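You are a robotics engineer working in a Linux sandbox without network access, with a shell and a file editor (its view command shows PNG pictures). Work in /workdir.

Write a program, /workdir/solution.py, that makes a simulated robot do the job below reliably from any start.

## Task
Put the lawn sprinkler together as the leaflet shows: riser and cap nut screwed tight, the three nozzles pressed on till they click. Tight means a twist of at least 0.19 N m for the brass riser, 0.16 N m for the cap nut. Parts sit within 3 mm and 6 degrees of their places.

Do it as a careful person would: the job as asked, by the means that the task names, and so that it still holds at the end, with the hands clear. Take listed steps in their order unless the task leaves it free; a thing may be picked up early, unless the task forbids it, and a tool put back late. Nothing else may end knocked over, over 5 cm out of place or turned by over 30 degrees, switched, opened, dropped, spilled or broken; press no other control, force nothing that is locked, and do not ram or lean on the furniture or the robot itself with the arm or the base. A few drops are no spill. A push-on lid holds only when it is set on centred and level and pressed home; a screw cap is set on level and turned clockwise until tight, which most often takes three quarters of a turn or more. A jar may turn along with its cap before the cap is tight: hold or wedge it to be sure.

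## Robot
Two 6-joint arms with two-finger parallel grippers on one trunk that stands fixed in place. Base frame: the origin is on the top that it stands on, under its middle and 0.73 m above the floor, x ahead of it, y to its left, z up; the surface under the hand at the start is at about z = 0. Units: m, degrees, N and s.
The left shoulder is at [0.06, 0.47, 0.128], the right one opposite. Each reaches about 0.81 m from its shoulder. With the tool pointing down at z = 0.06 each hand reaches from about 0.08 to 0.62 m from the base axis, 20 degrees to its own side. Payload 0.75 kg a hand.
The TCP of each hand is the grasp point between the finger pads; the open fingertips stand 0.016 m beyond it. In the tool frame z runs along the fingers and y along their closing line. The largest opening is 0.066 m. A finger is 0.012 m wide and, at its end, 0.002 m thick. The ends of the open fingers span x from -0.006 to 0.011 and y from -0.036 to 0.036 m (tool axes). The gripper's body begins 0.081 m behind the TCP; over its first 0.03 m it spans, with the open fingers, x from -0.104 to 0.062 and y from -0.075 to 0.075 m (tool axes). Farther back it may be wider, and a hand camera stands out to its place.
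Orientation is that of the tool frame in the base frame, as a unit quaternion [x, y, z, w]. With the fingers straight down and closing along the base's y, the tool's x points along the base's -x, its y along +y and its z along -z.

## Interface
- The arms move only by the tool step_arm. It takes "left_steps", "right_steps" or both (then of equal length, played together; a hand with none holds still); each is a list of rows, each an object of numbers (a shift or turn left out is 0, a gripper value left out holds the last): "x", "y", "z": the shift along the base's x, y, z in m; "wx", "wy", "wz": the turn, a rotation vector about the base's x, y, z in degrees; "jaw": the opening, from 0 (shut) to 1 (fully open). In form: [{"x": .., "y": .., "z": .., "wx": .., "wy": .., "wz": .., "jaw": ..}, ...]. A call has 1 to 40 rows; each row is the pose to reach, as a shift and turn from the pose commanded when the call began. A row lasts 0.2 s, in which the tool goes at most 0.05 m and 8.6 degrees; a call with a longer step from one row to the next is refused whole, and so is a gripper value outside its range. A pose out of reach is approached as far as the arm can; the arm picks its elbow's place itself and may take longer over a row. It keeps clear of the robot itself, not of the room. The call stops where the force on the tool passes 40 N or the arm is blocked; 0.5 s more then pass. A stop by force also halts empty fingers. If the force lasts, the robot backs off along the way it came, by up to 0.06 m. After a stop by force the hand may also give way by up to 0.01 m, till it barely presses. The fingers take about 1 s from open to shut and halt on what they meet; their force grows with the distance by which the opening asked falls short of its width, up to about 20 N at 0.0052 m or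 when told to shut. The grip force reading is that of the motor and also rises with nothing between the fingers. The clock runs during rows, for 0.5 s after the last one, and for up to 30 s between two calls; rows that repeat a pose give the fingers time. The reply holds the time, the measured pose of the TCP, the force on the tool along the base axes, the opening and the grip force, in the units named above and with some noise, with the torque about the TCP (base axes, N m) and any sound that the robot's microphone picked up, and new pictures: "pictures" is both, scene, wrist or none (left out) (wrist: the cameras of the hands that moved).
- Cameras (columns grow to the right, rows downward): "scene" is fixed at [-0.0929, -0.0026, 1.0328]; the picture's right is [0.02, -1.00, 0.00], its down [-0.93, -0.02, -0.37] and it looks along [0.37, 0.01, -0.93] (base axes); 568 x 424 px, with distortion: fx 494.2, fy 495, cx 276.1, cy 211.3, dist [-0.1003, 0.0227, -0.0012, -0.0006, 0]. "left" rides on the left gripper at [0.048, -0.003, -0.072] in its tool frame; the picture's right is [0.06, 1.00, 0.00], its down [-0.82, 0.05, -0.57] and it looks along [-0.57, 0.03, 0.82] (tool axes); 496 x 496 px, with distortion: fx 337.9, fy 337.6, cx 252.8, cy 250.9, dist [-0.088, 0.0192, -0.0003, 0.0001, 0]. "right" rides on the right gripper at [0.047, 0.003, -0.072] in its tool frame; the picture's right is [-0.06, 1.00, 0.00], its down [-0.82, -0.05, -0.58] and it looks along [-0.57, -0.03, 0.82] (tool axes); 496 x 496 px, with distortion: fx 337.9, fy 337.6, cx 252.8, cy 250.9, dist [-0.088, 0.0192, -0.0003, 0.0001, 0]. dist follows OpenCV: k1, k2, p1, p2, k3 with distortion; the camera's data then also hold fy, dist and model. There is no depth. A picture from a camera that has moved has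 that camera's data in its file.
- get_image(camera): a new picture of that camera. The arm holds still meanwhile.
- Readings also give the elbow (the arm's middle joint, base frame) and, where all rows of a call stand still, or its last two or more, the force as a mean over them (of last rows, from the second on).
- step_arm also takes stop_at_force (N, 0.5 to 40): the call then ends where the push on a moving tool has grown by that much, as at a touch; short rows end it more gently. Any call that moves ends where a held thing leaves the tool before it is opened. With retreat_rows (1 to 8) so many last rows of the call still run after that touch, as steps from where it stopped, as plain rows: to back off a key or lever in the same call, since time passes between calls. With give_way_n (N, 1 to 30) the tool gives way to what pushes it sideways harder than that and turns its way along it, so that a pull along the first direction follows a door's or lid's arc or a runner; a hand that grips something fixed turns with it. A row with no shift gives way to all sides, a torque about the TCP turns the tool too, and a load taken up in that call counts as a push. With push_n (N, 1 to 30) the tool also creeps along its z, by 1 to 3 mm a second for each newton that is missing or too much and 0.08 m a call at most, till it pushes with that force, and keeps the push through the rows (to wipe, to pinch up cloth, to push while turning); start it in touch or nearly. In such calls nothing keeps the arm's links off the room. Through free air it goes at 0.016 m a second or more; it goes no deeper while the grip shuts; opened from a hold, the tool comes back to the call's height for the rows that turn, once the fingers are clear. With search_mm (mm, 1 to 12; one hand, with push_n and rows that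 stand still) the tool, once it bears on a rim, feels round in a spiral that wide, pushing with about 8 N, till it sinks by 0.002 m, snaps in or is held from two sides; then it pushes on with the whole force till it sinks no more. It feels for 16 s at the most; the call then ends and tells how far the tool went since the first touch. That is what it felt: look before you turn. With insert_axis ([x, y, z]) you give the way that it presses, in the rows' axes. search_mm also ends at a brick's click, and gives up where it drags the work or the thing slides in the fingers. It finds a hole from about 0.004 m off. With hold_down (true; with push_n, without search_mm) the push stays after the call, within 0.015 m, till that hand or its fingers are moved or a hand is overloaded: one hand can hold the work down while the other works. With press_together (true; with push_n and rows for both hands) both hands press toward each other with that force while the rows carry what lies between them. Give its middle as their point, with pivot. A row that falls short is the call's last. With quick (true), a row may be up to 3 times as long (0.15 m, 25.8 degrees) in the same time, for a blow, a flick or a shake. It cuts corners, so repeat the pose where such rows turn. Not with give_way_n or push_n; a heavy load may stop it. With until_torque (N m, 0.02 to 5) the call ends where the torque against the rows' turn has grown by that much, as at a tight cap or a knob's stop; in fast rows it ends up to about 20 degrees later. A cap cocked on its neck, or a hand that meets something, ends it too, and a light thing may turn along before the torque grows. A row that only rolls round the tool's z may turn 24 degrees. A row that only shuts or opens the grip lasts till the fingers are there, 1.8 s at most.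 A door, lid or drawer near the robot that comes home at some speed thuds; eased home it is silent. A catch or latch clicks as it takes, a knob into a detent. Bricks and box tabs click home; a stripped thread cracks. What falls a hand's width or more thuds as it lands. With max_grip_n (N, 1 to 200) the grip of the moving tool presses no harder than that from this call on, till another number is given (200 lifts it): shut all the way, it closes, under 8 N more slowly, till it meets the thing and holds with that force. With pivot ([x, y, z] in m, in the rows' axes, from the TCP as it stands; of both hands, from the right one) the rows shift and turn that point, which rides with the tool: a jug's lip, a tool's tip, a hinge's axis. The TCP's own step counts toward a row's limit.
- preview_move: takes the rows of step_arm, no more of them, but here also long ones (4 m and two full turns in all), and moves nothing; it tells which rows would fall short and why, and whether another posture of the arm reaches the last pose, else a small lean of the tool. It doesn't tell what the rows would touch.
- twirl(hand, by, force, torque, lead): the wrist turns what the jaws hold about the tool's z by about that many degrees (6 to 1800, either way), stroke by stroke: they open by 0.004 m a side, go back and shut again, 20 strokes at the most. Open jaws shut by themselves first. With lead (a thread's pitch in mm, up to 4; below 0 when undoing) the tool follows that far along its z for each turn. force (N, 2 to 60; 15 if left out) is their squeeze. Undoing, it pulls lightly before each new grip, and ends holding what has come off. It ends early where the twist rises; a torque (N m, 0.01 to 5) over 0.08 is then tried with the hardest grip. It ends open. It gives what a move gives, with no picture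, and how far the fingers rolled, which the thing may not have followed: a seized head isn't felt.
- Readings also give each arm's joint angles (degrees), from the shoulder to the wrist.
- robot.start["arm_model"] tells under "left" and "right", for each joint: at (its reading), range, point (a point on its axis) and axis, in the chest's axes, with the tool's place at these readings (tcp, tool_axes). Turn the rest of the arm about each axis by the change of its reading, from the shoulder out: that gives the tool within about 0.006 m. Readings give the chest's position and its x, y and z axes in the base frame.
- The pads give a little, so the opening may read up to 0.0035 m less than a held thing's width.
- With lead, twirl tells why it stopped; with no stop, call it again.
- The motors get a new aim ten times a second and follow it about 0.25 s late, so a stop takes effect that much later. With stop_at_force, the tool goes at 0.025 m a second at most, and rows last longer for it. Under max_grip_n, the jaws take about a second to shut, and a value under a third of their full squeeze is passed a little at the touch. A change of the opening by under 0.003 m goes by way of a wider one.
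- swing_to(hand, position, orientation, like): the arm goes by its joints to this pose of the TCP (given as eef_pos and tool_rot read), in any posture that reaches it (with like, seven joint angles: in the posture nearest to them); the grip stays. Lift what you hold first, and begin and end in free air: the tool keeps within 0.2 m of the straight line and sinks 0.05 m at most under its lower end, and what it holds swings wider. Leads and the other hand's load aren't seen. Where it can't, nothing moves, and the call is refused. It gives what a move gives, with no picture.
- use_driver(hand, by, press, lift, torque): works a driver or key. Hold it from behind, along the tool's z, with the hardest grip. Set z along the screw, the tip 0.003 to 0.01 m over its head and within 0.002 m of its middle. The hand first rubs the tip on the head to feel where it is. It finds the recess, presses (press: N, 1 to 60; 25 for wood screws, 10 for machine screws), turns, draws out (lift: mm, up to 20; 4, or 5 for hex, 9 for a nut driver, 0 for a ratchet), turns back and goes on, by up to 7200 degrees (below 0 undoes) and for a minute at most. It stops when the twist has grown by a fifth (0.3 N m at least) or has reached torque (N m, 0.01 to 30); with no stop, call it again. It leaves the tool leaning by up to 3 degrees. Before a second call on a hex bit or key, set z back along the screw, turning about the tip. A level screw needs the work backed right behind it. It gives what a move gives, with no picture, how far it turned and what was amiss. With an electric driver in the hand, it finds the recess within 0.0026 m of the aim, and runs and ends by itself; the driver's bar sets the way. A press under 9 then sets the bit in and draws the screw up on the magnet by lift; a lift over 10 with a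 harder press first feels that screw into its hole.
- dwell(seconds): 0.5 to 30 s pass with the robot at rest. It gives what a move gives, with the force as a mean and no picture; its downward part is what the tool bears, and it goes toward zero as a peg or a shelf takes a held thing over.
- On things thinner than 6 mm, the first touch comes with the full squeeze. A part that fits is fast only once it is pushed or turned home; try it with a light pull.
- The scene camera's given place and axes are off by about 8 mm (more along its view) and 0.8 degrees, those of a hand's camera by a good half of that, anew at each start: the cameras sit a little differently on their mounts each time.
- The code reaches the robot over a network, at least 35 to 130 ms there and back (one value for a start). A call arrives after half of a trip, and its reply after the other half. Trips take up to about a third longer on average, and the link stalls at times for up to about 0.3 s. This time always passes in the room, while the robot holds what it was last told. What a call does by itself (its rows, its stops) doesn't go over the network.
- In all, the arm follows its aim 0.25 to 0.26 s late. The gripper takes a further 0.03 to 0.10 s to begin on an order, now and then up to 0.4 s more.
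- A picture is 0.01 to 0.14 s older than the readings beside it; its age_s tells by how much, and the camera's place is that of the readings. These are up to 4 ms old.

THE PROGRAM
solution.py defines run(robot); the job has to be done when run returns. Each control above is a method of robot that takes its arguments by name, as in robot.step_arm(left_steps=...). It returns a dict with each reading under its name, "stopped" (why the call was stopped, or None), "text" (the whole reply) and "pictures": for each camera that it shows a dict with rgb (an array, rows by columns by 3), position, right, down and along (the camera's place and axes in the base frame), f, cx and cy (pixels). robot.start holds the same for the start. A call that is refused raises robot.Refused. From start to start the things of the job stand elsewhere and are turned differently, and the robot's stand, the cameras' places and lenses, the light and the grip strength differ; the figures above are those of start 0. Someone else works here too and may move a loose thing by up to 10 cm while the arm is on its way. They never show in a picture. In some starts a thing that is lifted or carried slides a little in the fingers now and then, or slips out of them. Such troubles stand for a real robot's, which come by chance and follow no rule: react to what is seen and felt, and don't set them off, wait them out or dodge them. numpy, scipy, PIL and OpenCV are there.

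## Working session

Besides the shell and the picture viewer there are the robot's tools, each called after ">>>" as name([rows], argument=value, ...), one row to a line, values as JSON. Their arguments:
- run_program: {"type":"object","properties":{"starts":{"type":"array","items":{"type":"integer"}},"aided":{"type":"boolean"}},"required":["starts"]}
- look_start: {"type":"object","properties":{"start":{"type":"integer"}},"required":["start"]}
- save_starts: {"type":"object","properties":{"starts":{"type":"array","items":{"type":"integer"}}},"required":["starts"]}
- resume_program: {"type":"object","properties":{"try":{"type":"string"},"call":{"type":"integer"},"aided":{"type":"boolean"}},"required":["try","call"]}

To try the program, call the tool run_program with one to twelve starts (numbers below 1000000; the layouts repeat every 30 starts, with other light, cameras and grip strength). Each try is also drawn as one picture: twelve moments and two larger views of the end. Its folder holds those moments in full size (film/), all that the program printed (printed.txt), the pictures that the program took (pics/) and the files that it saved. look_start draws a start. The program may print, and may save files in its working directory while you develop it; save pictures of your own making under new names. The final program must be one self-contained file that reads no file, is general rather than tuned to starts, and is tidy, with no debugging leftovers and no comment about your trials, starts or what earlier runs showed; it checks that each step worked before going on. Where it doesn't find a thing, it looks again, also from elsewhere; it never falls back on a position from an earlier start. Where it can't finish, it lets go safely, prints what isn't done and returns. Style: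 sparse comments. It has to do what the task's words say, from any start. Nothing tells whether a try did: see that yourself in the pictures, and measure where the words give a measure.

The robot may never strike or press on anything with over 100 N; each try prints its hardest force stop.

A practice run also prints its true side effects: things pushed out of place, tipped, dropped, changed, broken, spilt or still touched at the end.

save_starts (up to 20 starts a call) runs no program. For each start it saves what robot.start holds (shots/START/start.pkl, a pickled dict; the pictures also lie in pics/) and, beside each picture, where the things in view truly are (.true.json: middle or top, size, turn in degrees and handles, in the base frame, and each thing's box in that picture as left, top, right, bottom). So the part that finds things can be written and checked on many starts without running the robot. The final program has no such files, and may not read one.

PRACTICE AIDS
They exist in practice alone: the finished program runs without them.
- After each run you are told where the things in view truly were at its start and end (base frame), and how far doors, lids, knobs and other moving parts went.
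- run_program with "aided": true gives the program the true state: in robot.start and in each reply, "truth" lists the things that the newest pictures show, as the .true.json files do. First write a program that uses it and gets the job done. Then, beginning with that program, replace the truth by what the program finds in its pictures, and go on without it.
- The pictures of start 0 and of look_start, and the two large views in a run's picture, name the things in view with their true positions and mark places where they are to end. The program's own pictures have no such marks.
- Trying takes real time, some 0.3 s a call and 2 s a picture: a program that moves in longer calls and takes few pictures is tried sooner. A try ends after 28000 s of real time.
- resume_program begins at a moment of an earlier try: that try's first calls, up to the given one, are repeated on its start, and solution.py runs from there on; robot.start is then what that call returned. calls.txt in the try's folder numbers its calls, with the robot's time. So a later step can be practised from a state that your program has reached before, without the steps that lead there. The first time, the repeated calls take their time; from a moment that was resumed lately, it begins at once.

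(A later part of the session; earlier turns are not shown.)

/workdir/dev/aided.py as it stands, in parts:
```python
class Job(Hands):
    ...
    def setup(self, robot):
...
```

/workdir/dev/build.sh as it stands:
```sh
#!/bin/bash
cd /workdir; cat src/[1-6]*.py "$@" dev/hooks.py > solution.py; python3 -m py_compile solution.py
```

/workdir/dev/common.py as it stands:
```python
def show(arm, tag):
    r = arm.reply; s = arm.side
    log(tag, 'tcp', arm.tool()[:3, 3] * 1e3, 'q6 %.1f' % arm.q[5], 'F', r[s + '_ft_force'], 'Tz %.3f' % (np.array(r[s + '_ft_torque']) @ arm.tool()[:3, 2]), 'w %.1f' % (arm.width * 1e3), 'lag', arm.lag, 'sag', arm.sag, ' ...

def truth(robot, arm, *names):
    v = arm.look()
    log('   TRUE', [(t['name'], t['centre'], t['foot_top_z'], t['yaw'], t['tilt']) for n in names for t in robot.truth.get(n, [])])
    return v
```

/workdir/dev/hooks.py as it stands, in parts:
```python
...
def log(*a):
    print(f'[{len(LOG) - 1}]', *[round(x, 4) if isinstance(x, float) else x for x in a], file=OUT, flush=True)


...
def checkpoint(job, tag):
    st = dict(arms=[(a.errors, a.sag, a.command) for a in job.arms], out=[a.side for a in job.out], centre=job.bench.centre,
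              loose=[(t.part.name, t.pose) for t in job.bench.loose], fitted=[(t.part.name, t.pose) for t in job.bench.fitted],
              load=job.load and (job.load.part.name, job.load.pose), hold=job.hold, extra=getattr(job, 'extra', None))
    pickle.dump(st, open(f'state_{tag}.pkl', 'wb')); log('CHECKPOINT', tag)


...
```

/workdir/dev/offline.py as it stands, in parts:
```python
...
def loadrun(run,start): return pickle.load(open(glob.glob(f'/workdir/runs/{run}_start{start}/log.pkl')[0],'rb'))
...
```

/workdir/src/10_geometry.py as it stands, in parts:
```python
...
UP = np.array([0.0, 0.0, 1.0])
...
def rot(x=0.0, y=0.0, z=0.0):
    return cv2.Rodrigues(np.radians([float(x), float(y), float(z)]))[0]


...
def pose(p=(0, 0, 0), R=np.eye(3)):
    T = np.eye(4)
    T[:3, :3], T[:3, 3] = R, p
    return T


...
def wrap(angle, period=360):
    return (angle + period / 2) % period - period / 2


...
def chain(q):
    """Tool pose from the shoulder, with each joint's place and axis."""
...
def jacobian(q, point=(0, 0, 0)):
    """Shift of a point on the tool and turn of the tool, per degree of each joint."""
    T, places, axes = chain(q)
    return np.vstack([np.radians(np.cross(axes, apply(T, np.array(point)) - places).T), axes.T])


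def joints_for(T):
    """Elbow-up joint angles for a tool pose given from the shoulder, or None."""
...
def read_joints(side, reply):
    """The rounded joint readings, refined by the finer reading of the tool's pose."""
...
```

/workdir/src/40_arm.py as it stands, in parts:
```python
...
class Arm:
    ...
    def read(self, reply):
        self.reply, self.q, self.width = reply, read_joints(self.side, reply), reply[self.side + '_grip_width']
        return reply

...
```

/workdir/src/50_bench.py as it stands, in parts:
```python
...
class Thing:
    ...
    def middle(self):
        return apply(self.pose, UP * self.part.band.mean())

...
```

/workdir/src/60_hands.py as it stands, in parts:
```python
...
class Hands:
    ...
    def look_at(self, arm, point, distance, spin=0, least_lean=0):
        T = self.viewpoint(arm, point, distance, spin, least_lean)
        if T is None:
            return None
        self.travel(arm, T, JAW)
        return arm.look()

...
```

>>> resume_program(try="019_start7", call=438, aided=true)

```text
start 7: the program ran to its end; ended at 850 s after 184 calls; force stops 0; side effects: none; picture: runs/020_start7/film.png
truly, at the start (base frame, m): grit screen middle [0.209, -0.272, 0.014], turned 144.0 degrees; bearing bush middle [0.246, -0.08, 0.018], turned -175.0 degrees; three-arm rotor middle [0.342, 0.236, 0.024], turned 4.0 degrees; brass riser middle [0.35, -0.336, 0.052], turned -170.0 degrees; cap nut middle [0.283, -0.185, 0.023], turned 23.0 degrees; arm nozzle middle [0.42, -0.292, 0.024], turned -79.0 degrees; arm nozzle middle [0.24, -0.121, 0.024], turned -57.0 degrees; arm nozzle middle [0.353, -0.443, 0.012], turned -39.0 degrees; sprinkler foot middle [0.384, -0.07, 0.034], turned -90.0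 degrees; grey work board middle [0.365, -0.07, 0.006], turned -90.0 degrees; leaflet middle [0.629, -0.053, 0.133], turned -90.0 degrees; washing basket middle [0.325, -0.63, 0.043], turned -90.0 degrees; blue t-shirt middle [0.333, -0.653, 0.048], its own corners (two of the hem, then the upper outer ends) [[0.427, -0.644, 0.008], [0.323, -0.672, 0.006], [0.414, -0.524, 0.016], [0.402, -0.712, 0.005]], the middle of its top edge [0.223, -0.62, 0.009], 12% lying open; grease tin middle [0.67, -0.49, 0.031], turned -90.0 degrees
truly, at the end (base frame, m): bearing bush middle [0.362, -0.072, 0.08], turned 178.0 degrees; three-arm rotor middle [0.376, -0.068, 0.098], turned -35.0 degrees; brass riser middle [0.362, -0.072, 0.083], turned -125.0 degrees; cap nut middle [0.362, -0.072, 0.123], turned -22.0 degrees; arm nozzle middle [0.283, -0.083, 0.111], turned -29.0 degrees; arm nozzle middle [0.517, -0.163, 0.009], turned -151.0 degrees; arm nozzle middle [0.349, 0.055, 0.024], turned -75.0 degrees; sprinkler foot middle [0.381, -0.073, 0.034], turned -90.0 degrees; grey work board middle [0.365, -0.07, 0.006], turned -90.0 degrees; leaflet middle [0.629, -0.053, 0.133], turned -90.0 degrees; blue tray middle [0.295, 0.74, 0.018], turned -90.0 degrees
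calls 185 real 237 cpu 4
```

```bash
cd /workdir; cut -c1-260 runs/020_start7/out.txt | grep -v "step left" | sed -e 's/ sag .*\] t/ t/'
```

```text
[2]    TRUE [('cap nut', [0.362, -0.073, 0.124], [0.112, 0.135], 161.0, 0), ('sprinkler foot', [0.381, -0.072, 0.034], [0.012, 0.056], -90.0, 0)]
[2] foot foot share 0.64 pos [363.85 -72.26  12.27] tilt 0.0 moved [-1.22 -1.62  0.27 -0.02 -0.    0.  ]
[2] fitted cap nut share 0.88 pos [364.43 -72.36 113.37] tilt 0.0 moved [ 0.58 -0.1   1.37  0.02  0.01 -0.  ]
[9] grip tcp [363.82 -72.61 129.58] q6 -135.0 F [4.0, 6.1, 0.3] Tz -0.001 w 28.8 lag [ 0.11 -0.59 -0.2  -0.02  0.27  0.05] t 618.1 
[10]    text: stopped in row 36 (right hand): the torque grew by the amount asked; the commanded pose is now the measured one
[10] rolled tcp [363.46 -72.82 129.14] q6 36.6 F [-0.8, -0.8, 0.3] Tz 0.059 w 28.5 lag [ 0.06  1.27  0.15  0.02  0.19 -0.13] t 627.3 stopped in row 36 (right hand): the torque grew by the amount asked; the commanded po
[11]    TRUE [('cap nut', [0.362, -0.073, 0.123], [0.112, 0.134], -13.0, 0), ('sprinkler foot', [0.381, -0.073, 0.034], [0.012, 0.056], -90.0, 0), ('three-arm rotor', [0.374, -0.063, 0.098], [0.085, 0.111], -13.0, 0)]
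[15] twist 0.080 tcp [363.01 -72.99 129.92] q6 36.0 F [-0.9, -0.7, -14.6] Tz -0.090 w 28.5 lag [ 0.06 -0.37 -0.51 -0.01  0.4   0.84] t 631.3 
[19] twist 0.156 tcp [362.69 -73.26 130.31] q6 37.0 F [0.2, -0.5, -15.7] Tz -0.150 w 28.5 lag [ 0.04 -0.37 -0.42  0.    0.18  1.41] t 634.4 
[23] twist 0.143 tcp [362.55 -73.02 131.  ] q6 38.4 F [-3.1, -3.1, -16.2] Tz -0.149 w 28.5 lag [-0.01 -0.36 -0.31  0.04  0.08  1.45] t 637.5 
[27] twist 0.179 tcp [362.43 -73.34 131.34] q6 40.0 F [-2.6, -3.5, -15.8] Tz -0.179 w 28.5 lag [-0.04 -0.37 -0.23  0.15 -0.11  1.37] t 640.6 
[31] twist 0.206 tcp [362.42 -73.33 131.34] q6 41.1 F [-1.7, -3.2, -14.9] Tz -0.179 w 28.5 lag [-0.04 -0.37 -0.23  0.16 -0.1   1.8 ] t 643.7 
[35] twist 0.249 tcp [362.28 -73.25 131.32] q6 42.6 F [-2.4, -2.4, -14.2] Tz -0.259 w 28.5 lag [-0.1  -0.37 -0.22  0.25 -0.12  1.77] t 646.8 
[39] twist 0.219 tcp [362.29 -73.22 131.47] q6 44.0 F [-1.2, -3.4, -15.8] Tz -0.228 w 28.5 lag [-0.1  -0.4  -0.14  0.25 -0.2   1.88] t 649.9 
[43] twist 0.274 tcp [362.28 -73.13 131.34] q6 45.8 F [3.0, 3.2, -9.4] Tz -0.290 w 28.5 lag [-0.19 -0.41 -0.16  0.46 -0.16  1.56] t 653.1 
[45]    TRUE [('cap nut', [0.362, -0.073, 0.123], [0.112, 0.134], -22.0, 0), ('sprinkler foot', [0.381, -0.073, 0.034], [0.012, 0.056], -90.0, 0), ('three-arm rotor', [0.374, -0.063, 0.098], [0.085, 0.111], -14.0, 0)]
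[48] grip tcp [364.95 -74.05 149.7 ] q6 -135.4 F [-4.0, -6.1, -0.3] Tz 0.060 w 0.0 lag [ 0.34 -0.32  3.2  -0.1  -3.6   0.28] t 659.5 
[50] rolled tcp [364.45 -73.1  150.74] q6 135.0 F [-8.1, -11.4, -4.3] Tz -0.013 w 0.0 lag [-0.26  0.35  2.28  1.13 -2.42 -0.14] t 674.0 
[51]    TRUE [('cap nut', [0.362, -0.073, 0.123], [0.112, 0.134], -22.0, 0), ('sprinkler foot', [0.381, -0.073, 0.034], [0.012, 0.056], -90.0, 0), ('three-arm rotor', [0.374, -0.063, 0.098], [0.085, 0.111], -14.0, 0)]
[54] grip tcp [364.82 -73.26 150.37] q6 -135.3 F [-3.4, -4.0, 0.0] Tz -0.009 w 0.0 lag [ 0.27 -0.46  3.57 -0.1  -3.84  0.14] t 681.6 
[56] rolled tcp [364.58 -73.03 149.92] q6 134.9 F [-8.5, -11.7, -4.1] Tz -0.002 w 0.0 lag [-0.29  0.29  2.21  1.23 -2.31 -0.06] t 693.8 
[57]    TRUE [('cap nut', [0.362, -0.073, 0.123], [0.112, 0.134], -22.0, 0), ('sprinkler foot', [0.381, -0.073, 0.034], [0.012, 0.056], -90.0, 0), ('three-arm rotor', [0.374, -0.063, 0.098], [0.085, 0.111], -14.0, 0)]
[60] grip tcp [365.22 -73.   149.95] q6 -135.3 F [-1.4, -3.3, 0.2] Tz -0.019 w 0.0 lag [ 0.24 -0.5   3.55  0.02 -3.69  0.13] t 701.4 
[62] rolled tcp [364.58 -73.1  150.66] q6 135.0 F [-1.9, -1.6, 0.3] Tz -0.005 w 0.0 lag [-0.37  0.38  2.2   1.45 -2.31 -0.16] t 713.5 
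[63]    TRUE [('cap nut', [0.362, -0.073, 0.123], [0.112, 0.134], -22.0, 0), ('sprinkler foot', [0.381, -0.073, 0.034], [0.012, 0.056], -90.0, 0), ('three-arm rotor', [0.374, -0.063, 0.098], [0.085, 0.111], -14.0, 0)]
[66] grip tcp [365.   -73.86 149.91] q6 -135.3 F [-3.5, -5.8, -1.5] Tz -0.030 w 0.0 lag [ 0.26 -0.39  3.37  0.09 -3.73  0.18] t 720.1 
[69] CHECKPOINT nut_tight
[70] foot foot share 0.69 pos [363.63 -72.16  11.9 ] tilt 0.0 moved [-0.23  0.1  -0.1   0.03  0.   -0.  ]
[70] rotor rotor share 0.59 pos [364.04 -72.38  85.17] tilt 0.1 moved [ 0.41 -0.22 -0.53 -0.09 -0.07 -0.71]
[70] spigot spigot share 0.71 pos [ 432.84 -113.31   85.32] tilt 0.1 moved [ 0.1   0.05 -0.    0.   -0.01  0.  ]
[70] nozzle [(np.float64(0.025988281703003942), 'right', 0, 105, 60), (np.float64(1.0040264633230511), 'right', 10, 120, 60), (np.float64(1.0436694611657336), 'right', 10, 120, 60)]
[73] loose nozzle share 0.94 pos [ 421.76 -291.81   11.51] tilt 0.1 moved [ 0.69  0.12 -0.49  0.08 -0.12  0.  ]
[77] at grasp [-0.27 -0.78  0.35 -0.05  0.1   0.01]
[79] gripped 0.0171 20.1
[81] held nozzle share 0.84 pos [ 422.64 -292.32   43.35] tilt 0.3 moved [ 0.61  0.01 -0.05  0.15  0.07 -0.  ]
[82] CHECKPOINT nozzle_over2
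[83] held nozzle share 0.86 pos [ 294.86 -111.02  147.01] tilt 0.1 moved [-0.21 -0.37  0.37 -0.47  0.09 -0.  ]
[83] rotor rotor share 0.73 pos [363.85 -72.75  85.12] tilt 0.2 moved [-0.19 -0.37 -0.05  0.25  0.04  0.23]
[83] spigot spigot share 0.67 pos [ 294.03 -112.07   84.98] tilt 0.2 moved [-0.13 -0.04  0.02 -0.   -0.01 -0.  ]
[88] held nozzle share 0.79 pos [ 294.37 -111.95  123.62] tilt 0.8 moved [-0.18 -0.17  0.25 -0.04  0.08 -0.  ]
[88] rotor rotor share 0.72 pos [363.96 -72.9   85.35] tilt 0.4 moved [ 0.11 -0.15  0.23  0.21  0.02 -0.13]
[88] spigot spigot share 0.67 pos [ 294.12 -112.06   85.08] tilt 0.4 moved [-0.07 -0.03 -0.    0.02  0.03  0.  ]
[95] sunk tcp [ 294.61 -107.57  115.46] q6 -2.1 F [0.1, 2.1, 12.3] Tz -0.070 w 16.5 lag [-0.35  1.09  0.18 -0.25 -0.18 -0.24] t 757.0 
[96] held nozzle share 0.88 pos [ 292.62 -110.67   98.1 ] tilt 0.6 moved [-0.05 -0.06  0.19  0.17 -0.1  -0.  ]
[96]    TRUE [('arm nozzle', [0.291, -0.11, 0.11], [0.097, 0.122], -7.0, 1), ('sprinkler foot', [0.381, -0.073, 0.034], [0.012, 0.056], -90.0, 0)]
[96]    SEAT [-1.5   1.39  0.32] tilt 0.6378
[97] push tcp [ 294.36 -107.09  113.85] q6 -2.0 F [-1.6, -1.1, 10.3] Tz -0.031 w 16.5 lag [-0.42  1.19  0.31 -0.23 -0.29 -0.34] t 758.7 
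[98]    text: heard: snap
[98] push tcp [ 294.57 -107.1   111.67] q6 -2.0 F [-1.2, 0.8, 11.5] Tz -0.000 w 16.5 lag [-0.4   1.36  0.21 -0.21 -0.13 -0.34] t 759.5 
[99] push tcp [ 294.18 -106.61  110.76] q6 -2.0 F [0.3, 2.4, 17.1] Tz -0.073 w 16.5 lag [-0.47  1.58  0.3  -0.21 -0.22 -0.32] t 760.3 
[100] push tcp [ 293.87 -105.81  110.34] q6 -2.0 F [-1.1, 1.2, 19.4] Tz -0.034 w 16.5 lag [-0.56  1.84  0.43 -0.22 -0.28 -0.36] t 761.1 
[101] push tcp [ 293.56 -105.06  109.31] q6 -2.1 F [-1.8, 0.0, 21.4] Tz -0.027 w 16.8 lag [-0.64  2.09  0.45 -0.23 -0.18 -0.28] t 761.9 
[102] push tcp [ 293.45 -104.85  108.9 ] q6 -2.0 F [-2.7, 0.0, 24.3] Tz -0.010 w 16.5 lag [-0.66  2.24  0.73 -0.25 -0.59 -0.42] t 762.6 
[103] push tcp [ 293.48 -104.45  108.52] q6 -2.0 F [-3.0, 0.1, 29.0] Tz -0.032 w 16.5 lag [-0.68  2.53  0.82 -0.27 -0.63 -0.41] t 763.4 
[103] {'stopped': None, 'time_s': 763.4, 'pictures': {}}
[104]    TRUE [('arm nozzle', [0.29, -0.108, 0.104], [0.092, 0.117], -10.0, 4), ('three-arm rotor', [0.374, -0.063, 0.099], [0.078, 0.12], -17.0, 5), ('sprinkler foot', [0.381, -0.073, 0.034], [0.012, 0.056], -90.0, 0)]
[104] held nozzle share 0.78 pos [ 291.31 -107.74   93.33] tilt 3.6 moved [-0.53 -0.54  1.88  1.   -1.03 -0.03]
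[108]    TRUE [('arm nozzle', [0.291, -0.107, 0.111], [0.098, 0.123], -10.0, 1), ('three-arm rotor', [0.374, -0.063, 0.098], [0.085, 0.111], -17.0, 0), ('sprinkler foot', [0.381, -0.073, 0.034], [0.012, 0.056], -90.0, 0)]
[108] CHECKPOINT nozzle2
[108] nozzle [(np.float64(2.00378537436179), 'right', 20, 135, 45), (np.float64(3.042404350454511), 'right', 10, 120, 45), (np.float64(3.6126204097510244), 'right', 30, 150, 45)]
[110] loose nozzle share 1.00 pos [ 241.68 -121.53   11.45] tilt 0.0 moved [ 0.61 -0.6  -0.55 -0.01 -0.01 -0.  ]
[114] at grasp [-0.3  -0.55 -0.74 -0.24  0.05 -0.06]
[116] gripped 0.0171 20.0
[118] held nozzle share 0.86 pos [ 236.54 -132.77   40.6 ] tilt 1.7 moved [-0.52 -0.87  1.41  1.53 -0.79  0.03]
[119] CHECKPOINT nozzle_over0
[120] held nozzle share 0.95 pos [ 434.87 -114.98  132.01] tilt 2.3 moved [ 0.14  0.02 -0.48 -0.87  1.01 -0.01]
[120] rotor rotor share 0.42 pos [363.51 -72.81  85.53] tilt 0.4 moved [-0.45  0.09  0.18  0.05  0.01  0.45]
[120] spigot spigot share 0.34 pos [ 432.66 -113.19   85.23] tilt 0.5 moved [ 0.06 -0.06  0.    0.03  0.02  0.  ]
[124] held nozzle share 0.96 pos [ 432.99 -113.21  125.94] tilt 0.9 moved [-0.01  0.06 -0.26 -0.79  0.96 -0.04]
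[124] rotor rotor share 0.38 pos [363.61 -72.7   86.1 ] tilt 0.3 moved [ 0.1   0.11  0.57 -0.13 -0.12 -0.35]
[124] spigot spigot share 0.35 pos [ 432.53 -113.52   86.02] tilt 0.3 moved [ 0.07 -0.08 -0.01  0.   -0.   -0.  ]
[132] sunk tcp [ 434.89 -110.57  123.64] q6 0.2 F [6.3, 5.0, 11.1] Tz -0.030 w 17.1 lag [ 0.1   1.22  0.78  0.24  0.07 -0.2 ] t 793.4 
[133] held nozzle share 0.90 pos [ 434.76 -110.93  103.56] tilt 0.9 moved [-0.03 -0.08 -0.05 -1.48  1.24 -0.08]
[133]    TRUE [('arm nozzle', [0.433, -0.111, 0.116], [0.103, 0.128], -72.0, 1), ('sprinkler foot', [0.381, -0.073, 0.034], [0.012, 0.056], -90.0, 0)]
[133]    SEAT [2.23 2.59 4.83] tilt 0.8503
[134] push tcp [ 435.38 -110.13  123.26] q6 0.2 F [4.0, 4.5, 12.0] Tz -0.035 w 17.1 lag [ 0.1   1.37  1.01  0.24 -0.05 -0.21] t 795.1 
[135] push tcp [ 435.84 -109.25  122.79] q6 0.2 F [5.3, 4.5, 14.3] Tz -0.036 w 16.8 lag [ 0.06  1.56  1.11  0.27  0.09 -0.22] t 795.9 
[136] push tcp [ 436.33 -108.7   121.78] q6 0.2 F [4.1, 4.5, 15.3] Tz -0.023 w 16.8 lag [ 0.06  1.7   1.2   0.27  0.18 -0.23] t 796.6 
[137] push tcp [ 436.89 -108.13  121.36] q6 0.2 F [5.5, 4.5, 17.0] Tz -0.020 w 16.8 lag [ 0.05  1.92  1.25  0.28  0.35 -0.27] t 797.4 
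[138] push tcp [ 437.14 -107.89  120.3 ] q6 0.2 F [4.5, 3.7, 17.4] Tz -0.001 w 16.8 lag [ 0.06  2.13  1.22  0.29  0.51 -0.26] t 798.2 
[139] push tcp [ 437.46 -107.64  119.94] q6 0.2 F [3.7, 2.8, 18.6] Tz -0.033 w 16.8 lag [ 0.06  2.3   1.43  0.3   0.32 -0.27] t 799.0 
[140] push tcp [ 436.84 -110.7   108.92] q6 0.0 F [4.7, 3.1, 12.9] Tz -0.024 w 16.5 lag [ 0.24  1.84  0.79  0.37  0.52 -0.12] t 799.8 
[140] {'stopped': None, 'time_s': 799.8, 'pictures': {}}
[141]    TRUE [('arm nozzle', [0.437, -0.11, 0.104], [0.088, 0.12], -55.0, 61), ('three-arm rotor', [0.374, -0.064, 0.098], [0.079, 0.117], -20.0, 4), ('sprinkler foot', [0.381, -0.073, 0.034], [0.012, 0.056], -90.0, 0)]
[141] held nozzle share 0.55 pos [ 436.55 -112.2    86.13] tilt 0.6 moved [-0.23 -0.55 -0.26 -0.29  0.34 -0.01]
[145]    TRUE [('three-arm rotor', [0.375, -0.067, 0.098], [0.085, 0.111], -33.0, 0), ('sprinkler foot', [0.381, -0.073, 0.034], [0.012, 0.056], -90.0, 0)]
[145] CHECKPOINT nozzle0
[145] nozzle [(np.float64(6.730180795271821), 'right', 30, -30, 60), (np.float64(inf), 'left', 0, -180, -30), (np.float64(inf), 'left', 10, -180, -60)]
[147] loose nozzle share 0.75 pos [ 354.96 -442.62    0.02] tilt 0.1 moved [0.89 0.32 0.02 0.03 0.05 0.  ]
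[151] at grasp [-0.45  0.13  0.53  0.18  0.04  0.28]
[153] gripped 0.0171 20.0
[155] held nozzle share 0.80 pos [ 354.85 -427.53   28.35] tilt 0.8 moved [-0.1   0.21  0.96  0.64 -0.05  0.01]
[156] CHECKPOINT nozzle_over1
[157] held nozzle share 0.87 pos [370.92   8.62 134.87] tilt 1.1 moved [-0.02 -0.06  0.12  0.44 -0.3  -0.03]
[157] rotor rotor share 0.00 pos [363.61 -72.69  86.1 ] tilt 0.3 moved [-0.01  0.01  0.   -0.   -0.    0.73]
[157] spigot spigot share 0.00 pos [363.45   7.31  86.51] tilt 0.3 moved [ 0.  0.  0. -0.  0.  0.]
[163] held nozzle share 0.85 pos [364.19   5.85 126.47] tilt 0.4 moved [ 0.04  0.02 -0.02  0.06 -0.08 -0.01]
[163] rotor rotor share 0.00 pos [363.59 -72.68  86.1 ] tilt 0.3 moved [-0.01  0.01  0.   -0.   -0.    1.27]
[163] spigot spigot share 0.00 pos [361.68   7.29  86.51] tilt 0.3 moved [ 0.02 -0.    0.    0.    0.    0.  ]
[171] sunk tcp [360.54   5.83 117.57] q6 -2.8 F [1.2, 0.5, 4.5] Tz -0.020 w 17.1 lag [ 0.12  0.98  0.43 -0.04 -0.32  0.2 ] t 838.4 
[172] held nozzle share 0.86 pos [361.51   7.31  98.64] tilt 0.1 moved [ 0.05  0.03 -0.06 -0.13  0.12  0.01]
[172]    TRUE [('arm nozzle', [0.36, 0.008, 0.11], [0.098, 0.122], 107.0, 0), ('sprinkler foot', [0.381, -0.073, 0.034], [0.012, 0.056], -90.0, 0)]
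[172]    SEAT [-0.16  0.01 -0.57] tilt 0.1332
[173] push tcp [360.85   6.22 113.75] q6 -2.8 F [1.0, 1.3, 4.0] Tz -0.003 w 17.1 lag [ 0.12  0.81  0.55 -0.01 -0.32  0.17] t 840.0 
[174] push tcp [360.54   6.01 110.86] q6 -2.9 F [1.0, 2.0, 4.4] Tz -0.058 w 17.1 lag [ 0.11  0.88  0.46 -0.01 -0.3   0.2 ] t 840.8 
[175] push tcp [360.65   6.17 108.07] q6 -2.9 F [-0.2, 0.3, 5.0] Tz -0.049 w 17.1 lag [ 0.12  0.89  0.45 -0.04 -0.22  0.18] t 841.6 
[176] push tcp [360.4    5.84 105.57] q6 -2.9 F [0.1, 0.9, 5.8] Tz -0.065 w 17.1 lag [ 0.11  0.99  0.4  -0.01 -0.28  0.15] t 842.4 
[177] push tcp [360.87   6.32 101.05] q6 -2.9 F [0.8, 1.3, 4.2] Tz -0.050 w 17.1 lag [ 0.12  0.73  0.56  0.02 -0.27  0.06] t 843.1 
[178] push tcp [361.01   6.66  98.55] q6 -2.9 F [0.6, 0.7, 4.2] Tz -0.088 w 17.1 lag [ 0.11  0.72  0.63  0.03 -0.27  0.04] t 843.9 
[179] push tcp [360.64   6.44  96.57] q6 -3.0 F [0.5, 0.5, 4.3] Tz -0.058 w 17.1 lag [ 0.1   0.88  0.57  0.03 -0.32  0.07] t 844.7 
[179] {'stopped': None, 'time_s': 844.7, 'pictures': {}}
[180]    TRUE [('arm nozzle', [0.36, 0.008, 0.089], [0.077, 0.101], 107.0, 0), ('three-arm rotor', [0.375, -0.067, 0.098], [0.085, 0.111], -33.0, 0), ('sprinkler foot', [0.381, -0.073, 0.034], [0.012, 0.056], -90.0, 0)]
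[180] held nozzle share 0.86 pos [361.44   7.66  77.35] tilt 2.8 moved [-0.17 -0.34 -0.11 -2.34  1.32 -0.  ]
[184]    TRUE [('three-arm rotor', [0.376, -0.068, 0.098], [0.085, 0.111], -35.0, 0), ('sprinkler foot', [0.381, -0.073, 0.034], [0.012, 0.056], -90.0, 0)]
[184] CHECKPOINT nozzle1
```

```bash
cd /workdir; cat > /tmp/k.py <<'E'
exec(open('/workdir/dev/offline.py').read())
L=loadrun('020',7); cmd=None; rows=[]
for i,(n,kw,r) in enumerate(L):
    if n=='swing_to' and kw['hand']=='right': cmd=chain(read_joints('right',L[i-1][2]))[0]
    if n=='step_arm' and kw.get('right_steps') and cmd is not None:
        e=kw['right_steps'][-1]; q0=read_joints('right',L[i-1][2]); off=joints_for(cmd)-q0
        cmd=pose(cmd[:3,3]+[e[k] for k in 'xyz'],rot(e['wx'],e['wy'],e['wz'])@cmd[:3,:3]); q=read_joints('right',r)
        if r['stopped']: cmd=chain(q+off)[0]
        J=jacobian(q); tau=np.degrees(J[:3]).T@r['right_ft_force']+J[3:].T@r['right_ft_torque']
        rows.append((i,wrap(joints_for(cmd)-q),tau))
for i,l,t in rows:
    if i in (9,10,15,43,48,50,88,95,97,99,101,103,132,136,139,171): print(i,l.round(2),(-t).round(2))
A=np.array([l for i,l,t in rows]); B=-np.array([t for i,l,t in rows])
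for j in range(6):
    k=np.polyfit(A[:,j],B[:,j],1); print(j,k,np.std(B[:,j]-np.polyval(k,A[:,j])),np.corrcoef(A[:,j],B[:,j])[0,1])
E
python3 /tmp/k.py
cat > dev/exp12.py <<'E'
def run(robot):
    job = Job(robot); job.robot = robot; job.setup(robot); checkpoint(job, 'setup')
    for t in job.bench.loose: t.arm = min(job.arms, key=lambda a: norm(a.base - t.middle) - .08 * (a.side == 'right'))
    for t in sorted(job.bench.loose, key=lambda t: (t.arm.side == 'left', t.middle[1])):
        for spin in (-60, 60):
            v = job.look_at(t.arm, t.pose[:3, 3] + UP * t.part.height / 3, .14 + max(t.part.height, np.ptp(t.part.points[:, 0]) * .6), spin)
            log('close', t.part.name, t.pose[:3, 3], spin, v is not None)

LIMIT = 600
E
dev/build.sh dev/common.py dev/aided.py dev/exp12.py; timeout 200 python3 dev/mock.py 7
```

```text
9 [ 0.04 -1.86 -0.35 -0.04  0.08  0.19] [-0.27  0.07  1.69 -0.03  1.39 -0.  ]
10 [ 0.04 -1.86 -0.35 -0.04  0.08  0.19] [-0.01  0.38  0.06  0.04  0.01 -0.05]
15 [ 0.04 -3.34 -1.25 -0.09  0.37  1.17] [-0.23 -6.94 -4.29 -0.03  0.1   0.1 ]
43 [-0.04 -3.35 -0.97 -0.02 -0.11  2.08] [-0.07 -4.92 -2.03 -0.1   0.65  0.29]
48 [ 0.16  0.26 -3.46  0.22  2.98  0.5 ] [ 0.34 -0.12 -1.75  0.16 -1.58 -0.06]
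50 [ 0.55 -0.57 -1.91 -1.02  1.43  1.1 ] [ 0.25 -1.46 -3.9   0.1  -2.45  0.02]
88 [-0.11 -1.19 -1.23  0.52  0.72  0.53] [ 0.08 -1.08 -2.94 -0.   -1.36 -0.01]
95 [-0.56 -0.94  0.    0.55 -0.04 -0.05] [-0.52  4.9   3.67 -0.19 -0.02  0.06]
97 [-0.62 -0.87  0.16  0.57 -0.16 -0.17] [-0.35  4.    2.06 -0.09 -0.74  0.02]
99 [-0.68 -0.53  0.23  0.59 -0.11 -0.17] [-0.52  7.02  5.22 -0.15  0.12  0.06]
101 [-0.85 -0.07  0.44  0.58 -0.1  -0.16] [-0.67  8.81  5.56 -0.17 -0.47  0.02]
103 [-0.88  0.32  0.88  0.55 -0.56 -0.32] [-1.13 11.95  7.51 -0.33 -0.63  0.02]
132 [-0.18 -0.77  0.15  1.02  0.37 -0.37] [0.35 5.4  5.79 0.1  1.93 0.02]
136 [-0.22 -0.36  0.66  1.08  0.46 -0.46] [-0.22  7.59  6.82 -0.07  1.9   0.02]
139 [-0.22  0.18  0.97  1.15  0.56 -0.57] [0.26 9.34 7.67 0.07 1.93 0.03]
171 [-0.11 -1.14 -0.12  1.12 -0.25 -0.36] [0.4  2.23 1.71 0.09 0.33 0.02]
0 [0.5191 0.0213] 0.3213930414606329 0.44387746522369576
1 [2.5472 3.8999] 2.90436009397099 0.7128821972863745
2 [2.0028 1.4115] 2.7280599598218425 0.6251844247078876
3 [-0.0514  0.0259] 0.12884816066071392 -0.24853153769725592
4 [-0.7352  0.4218] 1.2218029680963824 -0.48071380833724986
5 [0.0758 0.0099] 0.05240096437252626 0.8007787576377651
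calls 66 real 1 cpu 1
MOCK 7 63 calls 137.10000000000002 s
```

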